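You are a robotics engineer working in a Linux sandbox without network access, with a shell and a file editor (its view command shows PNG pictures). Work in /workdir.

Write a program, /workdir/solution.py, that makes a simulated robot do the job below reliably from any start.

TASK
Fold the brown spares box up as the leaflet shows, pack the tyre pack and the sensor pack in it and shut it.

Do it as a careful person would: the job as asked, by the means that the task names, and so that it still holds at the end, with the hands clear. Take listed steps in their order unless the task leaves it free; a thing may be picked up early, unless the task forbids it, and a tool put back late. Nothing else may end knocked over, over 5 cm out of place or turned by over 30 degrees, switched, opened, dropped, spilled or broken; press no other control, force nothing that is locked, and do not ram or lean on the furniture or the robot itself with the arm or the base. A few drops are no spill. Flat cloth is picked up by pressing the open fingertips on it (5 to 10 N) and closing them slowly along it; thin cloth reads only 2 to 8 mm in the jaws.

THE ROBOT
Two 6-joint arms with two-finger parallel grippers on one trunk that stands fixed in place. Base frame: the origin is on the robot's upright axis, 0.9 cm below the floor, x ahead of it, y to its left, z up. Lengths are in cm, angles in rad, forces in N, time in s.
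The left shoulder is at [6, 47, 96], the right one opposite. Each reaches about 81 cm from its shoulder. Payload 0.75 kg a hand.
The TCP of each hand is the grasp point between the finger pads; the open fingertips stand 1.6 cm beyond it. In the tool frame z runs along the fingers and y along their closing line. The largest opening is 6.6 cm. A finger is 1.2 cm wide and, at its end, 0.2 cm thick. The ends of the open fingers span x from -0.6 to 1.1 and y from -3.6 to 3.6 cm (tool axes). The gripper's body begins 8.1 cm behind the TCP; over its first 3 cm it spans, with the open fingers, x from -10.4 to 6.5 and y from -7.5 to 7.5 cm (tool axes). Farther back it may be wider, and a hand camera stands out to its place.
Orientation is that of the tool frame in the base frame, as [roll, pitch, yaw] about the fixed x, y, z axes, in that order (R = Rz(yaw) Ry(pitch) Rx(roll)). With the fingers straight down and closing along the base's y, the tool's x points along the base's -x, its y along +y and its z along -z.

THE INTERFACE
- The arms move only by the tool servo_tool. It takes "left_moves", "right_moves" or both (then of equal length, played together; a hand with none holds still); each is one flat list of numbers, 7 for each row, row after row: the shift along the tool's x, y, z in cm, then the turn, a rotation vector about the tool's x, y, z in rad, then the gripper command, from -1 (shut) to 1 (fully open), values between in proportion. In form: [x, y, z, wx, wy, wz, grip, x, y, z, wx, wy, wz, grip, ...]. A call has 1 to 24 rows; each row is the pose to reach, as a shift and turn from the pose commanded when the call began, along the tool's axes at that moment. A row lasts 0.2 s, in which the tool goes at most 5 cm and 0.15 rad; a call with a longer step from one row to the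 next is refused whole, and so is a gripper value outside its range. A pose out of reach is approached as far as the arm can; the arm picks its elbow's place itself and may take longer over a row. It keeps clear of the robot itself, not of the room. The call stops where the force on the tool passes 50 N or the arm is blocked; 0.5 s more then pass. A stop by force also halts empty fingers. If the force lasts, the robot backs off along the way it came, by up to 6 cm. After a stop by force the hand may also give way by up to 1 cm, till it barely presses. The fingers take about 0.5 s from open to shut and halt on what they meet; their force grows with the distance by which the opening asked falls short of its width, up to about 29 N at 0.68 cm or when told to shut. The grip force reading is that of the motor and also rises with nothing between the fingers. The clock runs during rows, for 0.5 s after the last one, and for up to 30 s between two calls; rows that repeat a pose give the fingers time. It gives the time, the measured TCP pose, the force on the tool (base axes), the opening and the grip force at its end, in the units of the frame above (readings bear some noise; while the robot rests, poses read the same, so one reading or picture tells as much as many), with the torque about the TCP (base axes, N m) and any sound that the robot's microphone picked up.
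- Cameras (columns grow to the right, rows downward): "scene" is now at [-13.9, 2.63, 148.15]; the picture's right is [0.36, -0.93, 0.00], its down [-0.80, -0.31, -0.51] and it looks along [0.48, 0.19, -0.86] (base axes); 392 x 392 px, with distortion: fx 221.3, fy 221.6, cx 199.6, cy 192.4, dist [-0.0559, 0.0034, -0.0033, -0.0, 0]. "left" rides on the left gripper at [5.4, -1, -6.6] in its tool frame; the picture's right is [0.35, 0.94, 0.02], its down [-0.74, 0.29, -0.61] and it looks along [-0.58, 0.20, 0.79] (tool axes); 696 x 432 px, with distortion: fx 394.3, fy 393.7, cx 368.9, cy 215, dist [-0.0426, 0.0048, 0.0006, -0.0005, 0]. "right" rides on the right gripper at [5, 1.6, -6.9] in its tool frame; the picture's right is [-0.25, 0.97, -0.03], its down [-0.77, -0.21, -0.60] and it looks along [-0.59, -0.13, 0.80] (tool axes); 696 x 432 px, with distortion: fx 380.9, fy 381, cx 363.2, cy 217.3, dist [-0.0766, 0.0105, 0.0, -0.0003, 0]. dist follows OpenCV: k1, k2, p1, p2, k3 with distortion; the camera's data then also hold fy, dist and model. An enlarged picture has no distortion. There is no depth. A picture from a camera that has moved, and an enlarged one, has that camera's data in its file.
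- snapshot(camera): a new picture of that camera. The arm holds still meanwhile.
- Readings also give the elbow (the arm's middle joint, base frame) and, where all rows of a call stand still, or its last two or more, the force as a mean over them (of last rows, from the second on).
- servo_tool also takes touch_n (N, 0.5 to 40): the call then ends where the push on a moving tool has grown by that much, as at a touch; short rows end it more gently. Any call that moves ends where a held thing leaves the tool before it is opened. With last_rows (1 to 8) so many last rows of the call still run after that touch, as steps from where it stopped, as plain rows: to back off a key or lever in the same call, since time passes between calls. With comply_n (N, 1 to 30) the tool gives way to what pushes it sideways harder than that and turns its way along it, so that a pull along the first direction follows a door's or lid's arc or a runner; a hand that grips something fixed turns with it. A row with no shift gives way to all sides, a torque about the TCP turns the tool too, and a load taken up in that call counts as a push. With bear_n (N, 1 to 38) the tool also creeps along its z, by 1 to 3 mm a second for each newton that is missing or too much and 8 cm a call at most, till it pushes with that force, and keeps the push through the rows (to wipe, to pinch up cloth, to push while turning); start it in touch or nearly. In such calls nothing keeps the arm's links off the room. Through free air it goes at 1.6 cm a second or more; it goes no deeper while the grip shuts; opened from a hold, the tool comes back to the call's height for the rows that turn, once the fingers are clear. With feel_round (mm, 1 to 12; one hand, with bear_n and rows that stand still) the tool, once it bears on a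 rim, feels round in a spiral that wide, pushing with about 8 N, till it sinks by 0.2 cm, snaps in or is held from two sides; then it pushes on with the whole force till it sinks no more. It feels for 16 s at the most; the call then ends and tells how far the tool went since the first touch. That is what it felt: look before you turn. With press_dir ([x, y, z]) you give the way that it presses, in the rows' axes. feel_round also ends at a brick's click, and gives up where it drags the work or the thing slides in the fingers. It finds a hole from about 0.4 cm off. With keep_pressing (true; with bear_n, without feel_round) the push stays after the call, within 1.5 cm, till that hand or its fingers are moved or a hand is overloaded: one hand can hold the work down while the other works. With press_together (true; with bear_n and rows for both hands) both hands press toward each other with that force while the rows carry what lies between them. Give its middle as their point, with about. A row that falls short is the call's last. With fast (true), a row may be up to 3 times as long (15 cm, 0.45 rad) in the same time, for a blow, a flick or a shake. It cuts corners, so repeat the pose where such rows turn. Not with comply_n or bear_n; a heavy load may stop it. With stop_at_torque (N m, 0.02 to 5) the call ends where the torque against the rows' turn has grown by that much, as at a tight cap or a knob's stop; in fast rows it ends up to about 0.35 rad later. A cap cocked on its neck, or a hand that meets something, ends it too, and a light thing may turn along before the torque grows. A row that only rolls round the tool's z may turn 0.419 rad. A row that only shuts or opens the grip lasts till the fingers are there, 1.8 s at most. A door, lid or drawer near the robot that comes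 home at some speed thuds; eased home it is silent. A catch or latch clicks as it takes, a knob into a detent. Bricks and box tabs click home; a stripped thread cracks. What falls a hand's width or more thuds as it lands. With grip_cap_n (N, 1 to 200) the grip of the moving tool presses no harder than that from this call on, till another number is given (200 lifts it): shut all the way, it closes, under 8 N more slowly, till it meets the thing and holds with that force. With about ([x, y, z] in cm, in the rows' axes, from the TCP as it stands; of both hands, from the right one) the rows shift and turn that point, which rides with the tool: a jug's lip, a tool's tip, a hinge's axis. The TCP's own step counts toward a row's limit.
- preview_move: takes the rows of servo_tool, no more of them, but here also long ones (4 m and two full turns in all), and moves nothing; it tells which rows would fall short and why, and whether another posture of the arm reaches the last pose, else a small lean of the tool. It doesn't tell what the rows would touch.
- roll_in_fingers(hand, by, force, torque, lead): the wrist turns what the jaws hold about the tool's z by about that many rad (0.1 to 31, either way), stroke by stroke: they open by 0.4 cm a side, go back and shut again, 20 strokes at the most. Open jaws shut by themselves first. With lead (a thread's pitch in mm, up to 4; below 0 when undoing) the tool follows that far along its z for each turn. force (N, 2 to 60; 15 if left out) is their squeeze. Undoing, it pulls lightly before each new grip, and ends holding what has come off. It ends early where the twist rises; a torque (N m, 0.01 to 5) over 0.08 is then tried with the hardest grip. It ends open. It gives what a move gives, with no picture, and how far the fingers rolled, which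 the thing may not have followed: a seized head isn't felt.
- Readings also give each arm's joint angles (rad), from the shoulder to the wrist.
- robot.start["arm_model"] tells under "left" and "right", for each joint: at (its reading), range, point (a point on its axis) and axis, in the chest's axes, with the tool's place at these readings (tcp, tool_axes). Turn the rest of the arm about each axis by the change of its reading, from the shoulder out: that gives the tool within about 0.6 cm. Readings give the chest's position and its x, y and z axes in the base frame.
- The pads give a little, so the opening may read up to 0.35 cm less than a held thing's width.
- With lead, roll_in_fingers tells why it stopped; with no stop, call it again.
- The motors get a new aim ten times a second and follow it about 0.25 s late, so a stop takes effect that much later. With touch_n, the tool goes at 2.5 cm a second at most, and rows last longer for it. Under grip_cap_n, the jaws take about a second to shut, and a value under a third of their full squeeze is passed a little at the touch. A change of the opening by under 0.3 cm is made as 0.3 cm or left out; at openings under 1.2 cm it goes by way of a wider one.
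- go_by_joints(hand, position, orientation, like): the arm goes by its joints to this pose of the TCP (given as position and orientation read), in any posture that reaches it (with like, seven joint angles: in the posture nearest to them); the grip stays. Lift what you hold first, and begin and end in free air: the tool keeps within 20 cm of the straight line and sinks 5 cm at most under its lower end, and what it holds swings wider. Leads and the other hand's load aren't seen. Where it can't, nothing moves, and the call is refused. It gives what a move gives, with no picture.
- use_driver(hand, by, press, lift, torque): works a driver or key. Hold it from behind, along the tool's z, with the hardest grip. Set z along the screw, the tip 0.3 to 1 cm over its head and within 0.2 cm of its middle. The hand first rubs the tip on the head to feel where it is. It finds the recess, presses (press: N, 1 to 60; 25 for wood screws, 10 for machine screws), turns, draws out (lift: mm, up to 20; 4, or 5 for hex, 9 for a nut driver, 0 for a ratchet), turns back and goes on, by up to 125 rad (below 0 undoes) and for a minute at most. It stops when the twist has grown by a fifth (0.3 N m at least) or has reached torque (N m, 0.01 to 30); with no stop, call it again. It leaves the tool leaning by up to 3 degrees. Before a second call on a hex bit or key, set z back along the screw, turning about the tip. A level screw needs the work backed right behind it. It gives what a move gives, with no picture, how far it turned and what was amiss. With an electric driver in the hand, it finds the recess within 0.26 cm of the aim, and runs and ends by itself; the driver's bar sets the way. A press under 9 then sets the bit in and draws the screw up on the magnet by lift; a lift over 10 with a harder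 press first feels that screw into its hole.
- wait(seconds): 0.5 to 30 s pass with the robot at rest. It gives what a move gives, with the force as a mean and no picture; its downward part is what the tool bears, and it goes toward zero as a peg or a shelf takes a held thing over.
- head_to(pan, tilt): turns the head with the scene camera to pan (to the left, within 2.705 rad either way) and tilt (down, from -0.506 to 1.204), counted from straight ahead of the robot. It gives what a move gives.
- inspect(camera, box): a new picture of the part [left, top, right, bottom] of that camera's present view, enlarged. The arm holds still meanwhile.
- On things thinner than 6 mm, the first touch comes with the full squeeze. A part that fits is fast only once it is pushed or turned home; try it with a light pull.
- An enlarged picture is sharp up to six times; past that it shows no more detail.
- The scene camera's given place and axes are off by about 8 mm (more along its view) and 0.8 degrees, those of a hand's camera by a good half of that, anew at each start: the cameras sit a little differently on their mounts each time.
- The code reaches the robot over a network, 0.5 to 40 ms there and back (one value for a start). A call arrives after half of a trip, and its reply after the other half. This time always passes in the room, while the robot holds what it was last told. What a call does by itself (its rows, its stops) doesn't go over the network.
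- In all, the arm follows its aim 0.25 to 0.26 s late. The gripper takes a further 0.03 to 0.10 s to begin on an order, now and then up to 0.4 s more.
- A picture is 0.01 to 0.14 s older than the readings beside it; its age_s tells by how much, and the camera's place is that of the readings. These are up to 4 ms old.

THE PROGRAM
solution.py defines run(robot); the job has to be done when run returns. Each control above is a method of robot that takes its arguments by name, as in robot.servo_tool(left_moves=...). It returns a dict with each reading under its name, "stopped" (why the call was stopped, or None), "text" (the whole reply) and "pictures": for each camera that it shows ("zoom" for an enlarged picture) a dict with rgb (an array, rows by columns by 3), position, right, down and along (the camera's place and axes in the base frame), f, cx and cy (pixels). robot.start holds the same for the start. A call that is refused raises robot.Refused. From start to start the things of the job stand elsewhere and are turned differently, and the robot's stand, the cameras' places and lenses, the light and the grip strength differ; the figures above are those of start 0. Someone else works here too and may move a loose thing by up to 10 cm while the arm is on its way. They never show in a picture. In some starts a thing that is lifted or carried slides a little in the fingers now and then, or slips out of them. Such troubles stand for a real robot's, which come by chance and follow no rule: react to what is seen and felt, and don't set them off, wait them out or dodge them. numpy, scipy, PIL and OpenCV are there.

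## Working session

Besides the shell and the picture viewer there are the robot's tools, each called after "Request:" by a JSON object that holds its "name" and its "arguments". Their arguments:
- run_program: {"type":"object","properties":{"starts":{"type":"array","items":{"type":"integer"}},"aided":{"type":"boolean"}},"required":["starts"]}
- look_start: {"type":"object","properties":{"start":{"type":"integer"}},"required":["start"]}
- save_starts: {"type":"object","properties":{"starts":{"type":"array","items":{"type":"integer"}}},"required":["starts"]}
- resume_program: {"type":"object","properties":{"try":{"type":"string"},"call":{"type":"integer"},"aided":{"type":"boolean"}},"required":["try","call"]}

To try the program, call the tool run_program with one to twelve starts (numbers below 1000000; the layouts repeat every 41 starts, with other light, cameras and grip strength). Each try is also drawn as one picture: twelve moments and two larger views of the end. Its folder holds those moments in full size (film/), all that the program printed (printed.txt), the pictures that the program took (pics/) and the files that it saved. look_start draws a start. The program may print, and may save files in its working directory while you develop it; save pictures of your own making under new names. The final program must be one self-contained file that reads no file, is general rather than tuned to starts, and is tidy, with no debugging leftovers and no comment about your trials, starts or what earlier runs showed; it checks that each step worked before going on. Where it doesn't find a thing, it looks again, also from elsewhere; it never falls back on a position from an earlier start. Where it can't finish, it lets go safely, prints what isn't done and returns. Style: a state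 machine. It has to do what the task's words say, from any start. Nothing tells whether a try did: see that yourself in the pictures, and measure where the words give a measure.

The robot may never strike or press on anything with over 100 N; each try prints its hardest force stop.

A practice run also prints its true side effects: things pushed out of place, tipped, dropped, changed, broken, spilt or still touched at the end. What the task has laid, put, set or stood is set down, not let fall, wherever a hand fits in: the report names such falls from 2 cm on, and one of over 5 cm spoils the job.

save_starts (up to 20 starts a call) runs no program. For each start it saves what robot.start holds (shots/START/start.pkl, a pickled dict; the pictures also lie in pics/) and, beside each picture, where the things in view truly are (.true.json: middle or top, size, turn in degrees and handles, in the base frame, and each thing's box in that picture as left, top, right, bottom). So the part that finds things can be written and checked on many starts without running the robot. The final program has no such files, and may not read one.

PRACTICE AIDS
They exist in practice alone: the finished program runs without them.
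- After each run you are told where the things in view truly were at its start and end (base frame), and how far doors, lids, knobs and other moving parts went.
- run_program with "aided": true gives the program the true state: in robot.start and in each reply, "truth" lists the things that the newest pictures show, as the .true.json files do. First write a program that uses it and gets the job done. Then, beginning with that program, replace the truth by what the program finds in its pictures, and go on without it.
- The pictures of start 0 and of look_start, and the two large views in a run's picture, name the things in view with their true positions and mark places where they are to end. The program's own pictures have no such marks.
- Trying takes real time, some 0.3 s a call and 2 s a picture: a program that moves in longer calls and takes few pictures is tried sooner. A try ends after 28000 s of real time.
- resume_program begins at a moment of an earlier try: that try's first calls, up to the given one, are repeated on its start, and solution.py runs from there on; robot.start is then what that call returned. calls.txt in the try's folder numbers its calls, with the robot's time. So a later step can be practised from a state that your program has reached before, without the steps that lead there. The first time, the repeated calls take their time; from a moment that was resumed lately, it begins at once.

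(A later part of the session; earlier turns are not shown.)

Request:
{"name": "run_program", "arguments": {"starts": [20,21,22,23,24,25,26,27]}}

```text
start 20: the program ran to its end; ended at 1101 s after 592 calls; force stops 0; side effects: none; picture: runs/111_start20/film.png
truly, at the start (base frame, cm): brown spares box middle [46.8, 6.4, 74.7], turned 15.0 degrees; tyre pack middle [41.2, -22.8, 75.5], turned -135.0 degrees; brown spares box inside top [46.8, 6.5, 74.9], turned 15.0 degrees; sensor pack middle [36.6, -13.8, 75.5], turned -15.0 degrees; brown spares box left back ear middle [33.0, 14.4, 74.7], turned to 0.0 degrees (shut 90.0, open 0.0); brown spares box back wall middle [43.9, 17.3, 74.7], turned to -0.0 degrees (shut 90.0, open 0.0); brown spares box left lid wing middle [31.2, 25.5, 74.7], turned to 0.0 degrees (shut 90.0, open 0.0); brown spares box lid middle [41.2, 27.8, 74.7], turned to 0.0 degrees (shut 90.0, open 0.0); brown spares box left side middle [35.9, 3.5, 74.7], turned to -0.0 degrees (shut 90.0, open 0.0); brown spares box right back ear middle [54.9, 20.1, 74.7], turned to 0.0 degrees (shut 90.0, open 0.0); brown spares box right lid wing middle [51.0, 30.7, 74.7], turned to 0.0 degrees (shut 90.0, open 0.0); brown spares box right side middle [57.8, 9.2, 74.7], turned to -0.0 degrees (shut 90.0, open 0.0); brown spares box lid flap middle [38.6, 37.8, 74.7], turned to 0.0 degrees (shut 90.0, open 0.0); brown spares box left front ear middle [38.7, -7.4, 74.7], turned to -0.0 degrees (shut 90.0, open 0.0); brown spares box front wall middle [49.7, -4.6, 74.7], turned to -0.0 degrees (shut 90.0, open 0.0); brown spares box inner wall middle [51.2, -10.3, 74.7], turned to -0.0 degrees (shut 90.0, open 0.0)
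truly, at the end (base frame, cm): brown spares box middle [39.5, -6.7, 74.7], turned -5.0 degrees; tyre pack middle [36.2, -6.3, 75.8], turned -97.0 degrees; brown spares box inside top [39.5, -6.6, 74.9], turned -5.0 degrees; brown spares box wall top middle [38.7, -15.1, 80.1], turned to 83.1 degrees (shut 90.0, open 0.0); brown spares box front wall middle [38.7, -15.4, 77.4], turned to 89.5 degrees (shut 90.0, open 0.0); brown spares box left front ear middle [33.0, -14.5, 77.4], turned to 89.6 degrees (shut 90.0, open 0.0); brown spares box inner wall middle [38.7, -14.7, 77.5], turned to 96.0 degrees (shut 90.0, open 0.0); brown spares box lid flap middle [38.8, -14.3, 78.0], turned to 88.7 degrees (shut 90.0, open 0.0); brown spares box right front ear middle [44.4, -15.6, 77.4], turned to 89.6 degrees (shut 90.0, open 0.0)
truly, parts that move: brown spares box left back ear turns from 90 (shut) to 0 (open) degrees: 0 at the start, -23.9 to 156.4 on the way, 90.5 at the end; brown spares box back wall turns from 90 (shut) to 0 (open) degrees: -0 at the start, -3.2 to 90.5 on the way, 88.2 at the end; brown spares box left lid wing turns from 90 (shut) to 0 (open) degrees: 0 at the start, 0 to 157.2 on the way, 93.4 at the end; brown spares box lid turns from 90 (shut) to 0 (open) degrees: 0 at the start, 0 to 91.1 on the way, 91.1 at the end; brown spares box left side turns from 90 (shut) to 0 (open) degrees: -0 at the start, -0 to 144.8 on the way, 89.2 at the end; brown spares box right back ear turns from 90 (shut) to 0 (open) degrees: 0 at the start, -16.9 to 153.8 on the way, 91.7 at the end; brown spares box right lid wing turns from 90 (shut) to 0 (open) degrees: 0 at the start, 0 to 165.4 on the way, 98.3 at the end; brown spares box right side turns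 from 90 (shut) to 0 (open) degrees: -0 at the start, -0 to 142.3 on the way, 89.2 at the end
The box is folded, packed and shut.

start 21: the program ran to its end; ended at 1134 s after 609 calls; force stops 0; side effects: none; picture: runs/111_start21/film.png
truly, at the start (base frame, cm): brown spares box middle [34.5, 15.0, 74.6], turned 8.0 degrees; tyre pack middle [37.9, -24.2, 75.4], turned -149.0 degrees; brown spares box inside top [34.4, 15.2, 74.8], turned 8.0 degrees; sensor pack middle [52.2, -17.1, 75.3], turned -148.0 degrees; brown spares box front wall middle [35.9, 3.8, 74.6], turned to -0.0 degrees (shut 90.0, open 0.0); brown spares box left side middle [23.2, 13.5, 74.6], turned to -0.0 degrees (shut 90.0, open 0.0); brown spares box wall top middle [36.3, 0.8, 74.6], turned to -0.0 degrees (shut 90.0, open 0.0); brown spares box left front ear middle [24.7, 2.4, 74.6], turned to -0.0 degrees (shut 90.0, open 0.0); brown spares box right side middle [45.7, 16.5, 74.6], turned to -0.0 degrees (shut 90.0, open 0.0); brown spares box back wall middle [33.0, 26.2, 74.6], turned to -0.0 degrees (shut 90.0, open 0.0); brown spares box inner wall middle [36.7, -2.1, 74.6], turned to -0.0 degrees (shut 90.0, open 0.0); brown spares box right front ear middle [47.1, 5.3, 74.6], turned to -0.0 degrees (shut 90.0, open 0.0); brown spares box left back ear middle [21.8, 24.7, 74.6], turned to 0.0 degrees (shut 90.0, open 0.0); brown spares box right back ear middle [44.2, 27.6, 74.6], turned to 0.0 degrees (shut 90.0, open 0.0); brown spares box lid middle [31.6, 36.9, 74.6], turned to 0.0 degrees (shut 90.0, open 0.0); brown spares box left lid wing middle [21.4, 35.9, 74.6], turned to 0.0 degrees (shut 90.0, open 0.0)
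truly, at the end (base frame, cm): brown spares box middle [41.2, -8.4, 74.6], turned 1.0 degrees; tyre pack middle [37.8, -8.3, 75.7], turned -93.0 degrees; brown spares box inside top [41.2, -8.2, 74.8], turned 1.0 degrees; sensor pack middle [44.3, -8.5, 75.6], turned -89.0 degrees; brown spares box wall top middle [41.4, -16.8, 79.9], turned to 85.4 degrees (shut 90.0, open 0.0); brown spares box left front ear middle [35.7, -16.9, 77.3], turned to 89.6 degrees (shut 90.0, open 0.0); brown spares box front wall middle [41.4, -17.1, 77.3], turned to 89.5 degrees (shut 90.0, open 0.0); brown spares box inner wall middle [41.4, -16.4, 77.4], turned to 93.8 degrees (shut 90.0, open 0.0); brown spares box lid flap middle [41.4, -15.9, 77.6], turned to 87.0 degrees (shut 90.0, open 0.0); brown spares box right front ear middle [47.1, -16.6, 77.3], turned to 89.6 degrees (shut 90.0, open 0.0)
truly, parts that move: brown spares box front wall turns from 90 (shut) to 0 (open) degrees: -0 at the start, -0 to 91.4 on the way, 89.5 at the end; brown spares box left side turns from 90 (shut) to 0 (open) degrees: -0 at the start, -0 to 144.5 on the way, 89.4 at the end; brown spares box wall top turns from 90 (shut) to 0 (open) degrees: -0 at the start, -0 to 110.8 on the way, 85.4 at the end; brown spares box left front ear turns from 90 (shut) to 0 (open) degrees: -0 at the start, -23.1 to 146.9 on the way, 89.6 at the end; brown spares box right side turns from 90 (shut) to 0 (open) degrees: -0 at the start, -0 to 143.1 on the way, 89.4 at the end; brown spares box back wall turns from 90 (shut) to 0 (open) degrees: -0 at the start, -3.2 to 90.6 on the way, 87.7 at the end; brown spares box inner wall turns from 90 (shut) to 0 (open) degrees: -0 at the start, -0 to 112.1 on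 the way, 93.8 at the end; brown spares box right front ear turns from 90 (shut) to 0 (open) degrees: -0 at the start, -19.2 to 141.7 on the way, 89.6 at the end
The box is folded, packed and shut.

start 22: the program ran to its end; ended at 352 s after 254 calls; force stops 0; side effects: none; picture: runs/111_start22/film.png
truly, at the start (base frame, cm): brown spares box middle [41.0, 8.4, 75.0], turned -46.0 degrees; tyre pack middle [40.4, -23.5, 75.8], turned 87.0 degrees; brown spares box inside top [41.1, 8.5, 75.1], turned -46.0 degrees; sensor pack middle [30.8, -16.4, 75.8], turned 48.0 degrees; brown spares box right front ear middle [40.7, -7.6, 75.0], turned to -0.0 degrees (shut 90.0, open 0.0); brown spares box left side middle [33.1, 16.5, 75.0], turned to -0.0 degrees (shut 90.0, open 0.0); brown spares box left front ear middle [25.0, 8.7, 75.0], turned to -0.0 degrees (shut 90.0, open 0.0); brown spares box inner wall middle [28.5, -3.6, 75.0], turned to -0.0 degrees (shut 90.0, open 0.0); brown spares box wall top middle [30.6, -1.5, 75.0], turned to -0.0 degrees (shut 90.0, open 0.0); brown spares box left back ear middle [41.3, 24.3, 75.0], turned to 0.0 degrees (shut 90.0, open 0.0); brown spares box front wall middle [32.8, 0.5, 75.0], turned to -0.0 degrees (shut 90.0, open 0.0); brown spares box right side middle [48.8, 0.2, 75.0], turned to -0.0 degrees (shut 90.0, open 0.0); brown spares box back wall middle [49.1, 16.2, 75.0], turned to -0.0 degrees (shut 90.0, open 0.0); brown spares box left lid wing middle [50.1, 31.3, 75.0], turned to 0.0 degrees (shut 90.0, open 0.0); brown spares box right back ear middle [56.9, 8.0, 75.0], turned to 0.0 degrees (shut 90.0, open 0.0); brown spares box lid middle [56.9, 23.7, 75.0], turned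 to 0.0 degrees (shut 90.0, open 0.0)
truly, at the end (base frame, cm): brown spares box middle [35.3, 5.7, 75.0], turned -44.0 degrees; tyre pack middle [40.7, -27.5, 75.8], turned 29.0 degrees; brown spares box inside top [35.4, 5.8, 75.2], turned -44.0 degrees; sensor pack middle [28.7, -26.2, 75.8], turned 43.0 degrees; brown spares box left lid wing middle [43.7, 28.9, 75.0], turned to 0.0 degrees (shut 90.0, open 0.0); brown spares box left back ear middle [35.1, 21.6, 75.0], turned to 0.1 degrees (shut 90.0, open 0.0); brown spares box lid flap middle [58.0, 28.9, 75.0], turned to 0.0 degrees (shut 90.0, open 0.0); brown spares box lid middle [50.8, 21.5, 75.0], turned to -0.0 degrees (shut 90.0, open 0.0); brown spares box left side middle [27.2, 13.6, 75.0], turned to 0.1 degrees (shut 90.0, open 0.0)
truly, parts that move: brown spares box right front ear turns from 90 (shut) to 0 (open) degrees: -0 at the start, -0 to -0 on the way, 0 at the end; brown spares box left side turns from 90 (shut) to 0 (open) degrees: -0 at the start, -0 to 0.1 on the way, 0.1 at the end; brown spares box left front ear turns from 90 (shut) to 0 (open) degrees: -0 at the start, -0 to -0 on the way, 0 at the end; brown spares box inner wall turns from 90 (shut) to 0 (open) degrees: -0 at the start, -0 to -0 on the way, 0 at the end; brown spares box wall top turns from 90 (shut) to 0 (open) degrees: -0 at the start, -0 to -0 on the way, 0 at the end; brown spares box left back ear turns from 90 (shut) to 0 (open) degrees: 0 at the start, 0 to 0.1 on the way, 0.1 at the end; brown spares box front wall turns from 90 (shut) to 0 (open) degrees: -0 at the start, -0 to -0 on the way, 0 at the end; brown spares box right side turns from 90 (shut) to 0 (open) degrees: -0 at the start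, -0 to -0 on the way, 0 at the end
Stopped, because "shift" was tried too often. Not done: lid, far side lift, near side lift, far side, near side, near back ear, far back ear, near front ear, far front ear, front wall lift, front, roll, lock, near wing, far wing, back wall lift, flap, back wall, shut, tyre pack, sensor pack.

start 23: the program ran to its end; ended at 410 s after 272 calls; force stops 0; side effects: none; picture: runs/111_start23/film.png
truly, at the start (base frame, cm): brown spares box middle [43.7, 10.6, 75.1], turned 45.0 degrees; tyre pack middle [37.9, -15.8, 75.9], turned 151.0 degrees; brown spares box inside top [43.5, 10.8, 75.2], turned 45.0 degrees; sensor pack middle [53.5, -17.2, 75.8], turned 113.0 degrees; brown spares box back wall middle [35.7, 18.7, 75.1], turned to -0.0 degrees (shut 90.0, open 0.0); brown spares box left back ear middle [27.7, 10.7, 75.1], turned to 0.0 degrees (shut 90.0, open 0.0); brown spares box lid middle [28.1, 26.4, 75.1], turned to 0.0 degrees (shut 90.0, open 0.0); brown spares box left lid wing middle [20.6, 19.5, 75.1], turned to 0.0 degrees (shut 90.0, open 0.0); brown spares box left side middle [35.6, 2.7, 75.1], turned to 0.0 degrees (shut 90.0, open 0.0); brown spares box right back ear middle [43.8, 26.6, 75.1], turned to 0.0 degrees (shut 90.0, open 0.0); brown spares box right lid wing middle [35.2, 33.9, 75.1], turned to 0.0 degrees (shut 90.0, open 0.0); brown spares box right side middle [51.7, 18.6, 75.1], turned to -0.0 degrees (shut 90.0, open 0.0); brown spares box lid flap middle [20.9, 33.8, 75.1], turned to 0.0 degrees (shut 90.0, open 0.0); brown spares box front wall middle [51.6, 2.6, 75.1], turned to -0.0 degrees (shut 90.0, open 0.0); brown spares box left front ear middle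 [43.5, -5.3, 75.1], turned to -0.0 degrees (shut 90.0, open 0.0); brown spares box wall top middle [53.7, 0.4, 75.1], turned to -0.0 degrees (shut 90.0, open 0.0)
truly, at the end (base frame, cm): brown spares box middle [43.9, 2.5, 75.1], turned 39.0 degrees; tyre pack middle [34.3, -39.9, 75.9], turned -166.0 degrees; brown spares box inside top [43.8, 2.6, 75.2], turned 39.0 degrees; sensor pack middle [53.3, -37.4, 75.8], turned 11.0 degrees; brown spares box lid flap middle [23.5, 27.7, 75.1], turned to 0.0 degrees (shut 90.0, open 0.0); brown spares box right lid wing middle [37.8, 26.4, 75.1], turned to 0.0 degrees (shut 90.0, open 0.0); brown spares box lid middle [30.0, 19.7, 75.1], turned to -0.0 degrees (shut 90.0, open 0.0); brown spares box right back ear middle [45.6, 18.3, 75.1], turned to 0.1 degrees (shut 90.0, open 0.0); brown spares box left lid wing middle [21.8, 13.5, 75.1], turned to 0.0 degrees (shut 90.0, open 0.0)
truly, parts that move: brown spares box back wall turns from 90 (shut) to 0 (open) degrees: -0 at the start, -0 to -0 on the way, 0 at the end; brown spares box left back ear turns from 90 (shut) to 0 (open) degrees: 0 at the start, 0 to 0.1 on the way, 0.1 at the end; brown spares box lid turns from 90 (shut) to 0 (open) degrees: 0 at the start, 0 to 0 on the way, -0 at the end; brown spares box left lid wing turns from 90 (shut) to 0 (open) degrees: 0 at the start, 0 to 0 on the way, 0 at the end; brown spares box left side turns from 90 (shut) to 0 (open) degrees: 0 at the start, 0 to 0.1 on the way, 0 at the end; brown spares box right back ear turns from 90 (shut) to 0 (open) degrees: 0 at the start, 0 to 0.1 on the way, 0.1 at the end; brown spares box right lid wing turns from 90 (shut) to 0 (open) degrees: 0 at the start, 0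 to 0 on the way, 0 at the end; brown spares box right side turns from 90 (shut) to 0 (open) degrees: -0 at the start, -0 to -0 on the way, 0 at the end
Stopped, because "shift" was tried too often. Not done: lid, far side lift, near side lift, far side, near side, near back ear, far back ear, near front ear, far front ear, front wall lift, front, roll, lock, near wing, far wing, back wall lift, flap, back wall, shut, tyre pack, sensor pack.

start 24: the program ran to its end; ended at 1226 s after 644 calls; force stops 0; side effects: none; picture: runs/111_start24/film.png
truly, at the start (base frame, cm): brown spares box middle [43.7, 13.0, 74.5], turned 6.0 degrees; tyre pack middle [57.3, -16.1, 75.2], turned 165.0 degrees; brown spares box inside top [43.7, 13.2, 74.7], turned 6.0 degrees; sensor pack middle [32.3, -19.7, 75.2], turned 132.0 degrees; brown spares box inner wall middle [45.5, -4.1, 74.5], turned to -0.0 degrees (shut 90.0, open 0.0); brown spares box left side middle [32.4, 11.9, 74.5], turned to -0.0 degrees (shut 90.0, open 0.0); brown spares box left back ear middle [31.3, 23.0, 74.5], turned to 0.0 degrees (shut 90.0, open 0.0); brown spares box wall top middle [45.2, -1.2, 74.5], turned to -0.0 degrees (shut 90.0, open 0.0); brown spares box left front ear middle [33.6, 0.7, 74.5], turned to -0.0 degrees (shut 90.0, open 0.0); brown spares box front wall middle [44.9, 1.8, 74.5], turned to -0.0 degrees (shut 90.0, open 0.0); brown spares box back wall middle [42.5, 24.3, 74.5], turned to -0.0 degrees (shut 90.0, open 0.0); brown spares box left lid wing middle [31.2, 34.3, 74.5], turned to 0.0 degrees (shut 90.0, open 0.0); brown spares box right front ear middle [56.1, 3.0, 74.5], turned to -0.0 degrees (shut 90.0, open 0.0); brown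 spares box lid middle [41.4, 35.0, 74.5], turned to 0.0 degrees (shut 90.0, open 0.0); brown spares box right side middle [54.9, 14.2, 74.5], turned to -0.0 degrees (shut 90.0, open 0.0); brown spares box right back ear middle [53.8, 25.4, 74.5], turned to 0.0 degrees (shut 90.0, open 0.0)
truly, at the end (base frame, cm): brown spares box middle [39.5, -3.0, 74.5], turned 0.0 degrees; brown spares box wall top middle [39.5, -11.3, 79.9], turned to 86.3 degrees (shut 90.0, open 0.0)
truly, parts that move: brown spares box inner wall turns from 90 (shut) to 0 (open) degrees: -0 at the start, -0 to 107.8 on the way, 92.9 at the end; brown spares box left side turns from 90 (shut) to 0 (open) degrees: -0 at the start, -0 to 146.6 on the way, 89.3 at the end; brown spares box left back ear turns from 90 (shut) to 0 (open) degrees: 0 at the start, -27.9 to 157.1 on the way, 89.7 at the end; brown spares box wall top turns from 90 (shut) to 0 (open) degrees: -0 at the start, -0 to 105.5 on the way, 86.3 at the end; brown spares box left front ear turns from 90 (shut) to 0 (open) degrees: -0 at the start, -27.9 to 147.6 on the way, 89.6 at the end; brown spares box front wall turns from 90 (shut) to 0 (open) degrees: -0 at the start, -0 to 90.3 on the way, 89.5 at the end; brown spares box back wall turns from 90 (shut) to 0 (open) degrees: -0 at the start, -3.3 to 90.5 on the way, 87.7 at the end; brown spares box left lid wing turns from 90 (shut) to 0 (open) degrees: 0 at the start, 0 to 161.5 on the way, 95.9 at the end
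pack: the tyre pack is not in the fingers
The box is folded, packed and shut.

start 25: the program ran to its end; ended at 1142 s after 627 calls; force stops 0; side effects: none; picture: runs/111_start25/film.png
truly, at the start (base frame, cm): brown spares box middle [32.5, 6.8, 74.8], turned 24.0 degrees; tyre pack middle [44.4, -16.4, 75.5], turned -61.0 degrees; brown spares box inside top [32.4, 7.0, 74.9], turned 24.0 degrees; sensor pack middle [34.8, -18.1, 75.5], turned -132.0 degrees; brown spares box right side middle [42.8, 11.4, 74.8], turned to -0.0 degrees (shut 90.0, open 0.0); brown spares box right back ear middle [38.3, 21.7, 74.8], turned to 0.0 degrees (shut 90.0, open 0.0); brown spares box back wall middle [27.9, 17.2, 74.8], turned to -0.0 degrees (shut 90.0, open 0.0); brown spares box right front ear middle [47.3, 1.1, 74.8], turned to -0.0 degrees (shut 90.0, open 0.0); brown spares box front wall middle [37.0, -3.5, 74.8], turned to -0.0 degrees (shut 90.0, open 0.0); spares box leaflet middle [64.8, 17.9, 87.9], turned -85.0 degrees; brown spares box right lid wing middle [32.8, 31.5, 74.8], turned to 0.0 degrees (shut 90.0, open 0.0); brown spares box wall top middle [38.2, -6.3, 74.8], turned to -0.0 degrees (shut 90.0, open 0.0); brown spares box lid middle [23.6, 27.1, 74.8], turned to -0.0 degrees (shut 90.0, open 0.0); brown spares box left side middle [22.1, 2.3, 74.8], turned to 0.0 degrees (shut 90.0, open 0.0); brown spares box inner wall middle [39.4, -9.0, 74.8], turned to -0.0 degrees (shut 90.0, open 0.0); brown spares box left front ear middle [26.6, -8.0, 74.8], turned to -0.0 degrees (shut 90.0, open 0.0)
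truly, at the end (base frame, cm): brown spares box middle [40.3, -1.3, 74.8], turned 13.0 degrees; brown spares box inside top [40.3, -1.1, 74.9], turned 13.0 degrees
truly, parts that move: brown spares box right side turns from 90 (shut) to 0 (open) degrees: -0 at the start, -0 to 141.2 on the way, 89.1 at the end; brown spares box right back ear turns from 90 (shut) to 0 (open) degrees: 0 at the start, -13.7 to 169.1 on the way, 93.5 at the end; brown spares box back wall turns from 90 (shut) to 0 (open) degrees: -0 at the start, -3.1 to 90.5 on the way, 88 at the end; brown spares box right front ear turns from 90 (shut) to 0 (open) degrees: -0 at the start, -13.7 to 139.9 on the way, 89.6 at the end; brown spares box front wall turns from 90 (shut) to 0 (open) degrees: -0 at the start, -0 to 91.4 on the way, 89.5 at the end; brown spares box right lid wing turns from 90 (shut) to 0 (open) degrees: 0 at the start, 0 to 163.8 on the way, 97.4 at the end; brown spares box wall top turns from 90 (shut) to 0 (open) degrees: -0 at the start, -0 to 100.3 on the way, 83.3 at the end; brown spares box lid turns from 90 (shut) to 0 (open) degrees: -0 at the start, -0 to 91.1 on the way, 91.1 at the end
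Stopped, because the tyre pack is nowhere to be seen. Not done: shut, tyre pack, sensor pack.

start 26: the program ran to its end; ended at 1055 s after 570 calls; force stops 0; side effects: none; picture: runs/111_start26/film.png
truly, at the start (base frame, cm): brown spares box middle [40.1, 15.1, 75.0], turned -13.0 degrees; tyre pack middle [39.9, -26.7, 75.8], turned 94.0 degrees; brown spares box inside top [40.2, 15.3, 75.1], turned -13.0 degrees; sensor pack middle [34.0, -10.4, 75.7], turned 87.0 degrees; brown spares box left side middle [29.1, 17.7, 75.0], turned to -0.0 degrees (shut 90.0, open 0.0); brown spares box back wall middle [42.8, 26.1, 75.0], turned to -0.0 degrees (shut 90.0, open 0.0); brown spares box left back ear middle [31.8, 28.7, 75.0], turned to 0.0 degrees (shut 90.0, open 0.0); brown spares box front wall middle [37.5, 4.1, 75.0], turned to -0.0 degrees (shut 90.0, open 0.0); brown spares box right side middle [51.1, 12.5, 75.0], turned to -0.0 degrees (shut 90.0, open 0.0); brown spares box left front ear middle [26.5, 6.8, 75.0], turned to -0.0 degrees (shut 90.0, open 0.0); brown spares box wall top middle [36.8, 1.2, 75.0], turned to -0.0 degrees (shut 90.0, open 0.0); brown spares box right back ear middle [53.7, 23.4, 75.0], turned to 0.0 degrees (shut 90.0, open 0.0); brown spares box right front ear middle [48.5, 1.5, 75.0], turned to -0.0 degrees (shut 90.0, open 0.0); brown spares box inner wall middle [36.1, -1.7, 75.0], turned to -0.0 degrees (shut 90.0, open 0.0); brown spares box lid middle [45.3, 36.6, 75.0], turned to 0.0 degrees (shut 90.0, open 0.0); brown spares box left lid wing middle [35.4, 39.4, 75.0], turned to 0.0 degrees (shut 90.0, open 0.0)
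truly, at the end (base frame, cm): brown spares box middle [39.2, -9.1, 75.0], turned -5.0 degrees; brown spares box inside top [39.2, -8.9, 75.1], turned -5.0 degrees; brown spares box wall top middle [38.6, -17.4, 80.3], turned to 84.1 degrees (shut 90.0, open 0.0); brown spares box left front ear middle [32.8, -16.9, 77.6], turned to 89.6 degrees (shut 90.0, open 0.0); brown spares box front wall middle [38.5, -17.7, 77.6], turned to 89.5 degrees (shut 90.0, open 0.0); brown spares box inner wall middle [38.6, -17.0, 77.7], turned to 95.1 degrees (shut 90.0, open 0.0); brown spares box lid flap middle [38.6, -16.6, 77.9], turned to 86.8 degrees (shut 90.0, open 0.0)
truly, parts that move: brown spares box left side turns from 90 (shut) to 0 (open) degrees: -0 at the start, -0 to 144.1 on the way, 89.4 at the end; brown spares box back wall turns from 90 (shut) to 0 (open) degrees: -0 at the start, -3 to 90.5 on the way, 87.7 at the end; brown spares box left back ear turns from 90 (shut) to 0 (open) degrees: 0 at the start, -21.9 to 154.6 on the way, 90.2 at the end; brown spares box front wall turns from 90 (shut) to 0 (open) degrees: -0 at the start, -0 to 90.9 on the way, 89.5 at the end; brown spares box right side turns from 90 (shut) to 0 (open) degrees: -0 at the start, -0 to 146.1 on the way, 89.4 at the end; brown spares box left front ear turns from 90 (shut) to 0 (open) degrees: -0 at the start, -21.9 to 148.4 on the way, 89.6 at the end; brown spares box wall top turns from 90 (shut) to 0 (open) degrees: -0 at the start, -0 to 106.7 on the way, 84.1 at the end; brown spares box right back ear turns from 90 (shut) to 0 (open) degrees: 0 at the start, -27.4 to 149.4 on the way, 90 at the end
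pack: the sensor pack has moved
The box is folded, packed and shut.

start 27: the program ran to its end; ended at 1153 s after 608 calls; force stops 0; side effects: none; picture: runs/111_start27/film.png
truly, at the start (base frame, cm): brown spares box middle [32.3, 16.2, 73.9], turned -5.0 degrees; tyre pack middle [50.7, -4.9, 74.7], turned 45.0 degrees; brown spares box inside top [32.3, 16.3, 74.1], turned -5.0 degrees; sensor pack middle [35.1, -13.1, 74.7], turned 23.0 degrees; brown spares box left side middle [21.0, 17.2, 73.9], turned to -0.0 degrees (shut 90.0, open 0.0); brown spares box back wall middle [33.4, 27.4, 73.9], turned to -0.0 degrees (shut 90.0, open 0.0); brown spares box front wall middle [31.2, 4.9, 73.9], turned to -0.0 degrees (shut 90.0, open 0.0); brown spares box right side middle [43.6, 15.1, 73.9], turned to -0.0 degrees (shut 90.0, open 0.0); brown spares box left back ear middle [22.1, 28.4, 73.9], turned to 0.0 degrees (shut 90.0, open 0.0); brown spares box wall top middle [31.0, 1.9, 73.9], turned to -0.0 degrees (shut 90.0, open 0.0); brown spares box right back ear middle [44.6, 26.3, 73.9], turned to 0.0 degrees (shut 90.0, open 0.0); brown spares box right front ear middle [42.5, 3.9, 73.9], turned to -0.0 degrees (shut 90.0, open 0.0); brown spares box inner wall middle [30.7, -1.0, 73.9], turned to -0.0 degrees (shut 90.0, open 0.0); brown spares box lid middle [34.4, 38.2, 73.9], turned to 0.0 degrees (shut 90.0, open 0.0); brown spares box left lid wing middle [24.2, 39.5, 73.9], turned to 0.0 degrees (shut 90.0, open 0.0); brown spares box right lid wing middle [44.6, 37.6, 73.9], turned to 0.0 degrees (shut 90.0, open 0.0)
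truly, at the end (base frame, cm): brown spares box middle [40.5, -9.0, 73.9], turned -2.0 degrees; tyre pack middle [37.9, -8.9, 75.0], turned 88.0 degrees; brown spares box inside top [40.5, -8.9, 74.1], turned -2.0 degrees; brown spares box wall top middle [40.2, -17.4, 79.3], turned to 85.8 degrees (shut 90.0, open 0.0); brown spares box left front ear middle [34.5, -17.2, 76.6], turned to 89.6 degrees (shut 90.0, open 0.0); brown spares box front wall middle [40.2, -17.7, 76.6], turned to 89.5 degrees (shut 90.0, open 0.0); brown spares box inner wall middle [40.2, -17.0, 76.7], turned to 93.4 degrees (shut 90.0, open 0.0); brown spares box lid flap middle [40.2, -16.5, 77.0], turned to 87.2 degrees (shut 90.0, open 0.0); brown spares box right front ear middle [46.0, -17.5, 76.6], turned to 89.6 degrees (shut 90.0, open 0.0)
truly, parts that move: brown spares box left side turns from 90 (shut) to 0 (open) degrees: -0 at the start, -0 to 144.1 on the way, 89.3 at the end; brown spares box back wall turns from 90 (shut) to 0 (open) degrees: -0 at the start, -3.2 to 90.5 on the way, 87.7 at the end; brown spares box front wall turns from 90 (shut) to 0 (open) degrees: -0 at the start, -0 to 90.9 on the way, 89.5 at the end; brown spares box right side turns from 90 (shut) to 0 (open) degrees: -0 at the start, -0 to 143.1 on the way, 89.3 at the end; brown spares box left back ear turns from 90 (shut) to 0 (open) degrees: 0 at the start, -22 to 166.2 on the way, 90 at the end; brown spares box wall top turns from 90 (shut) to 0 (open) degrees: -0 at the start, -0 to 112.8 on the way, 85.8 at the end; brown spares box right back ear turns from 90 (shut) to 0 (open) degrees: 0 at the start, -19.2 to 150.4 on the way, 89.5 at the end; brown spares box right front ear turns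 from 90 (shut) to 0 (open) degrees: -0 at the start, -19.3 to 140.8 on the way, 89.6 at the end
The box is folded, packed and shut.
```

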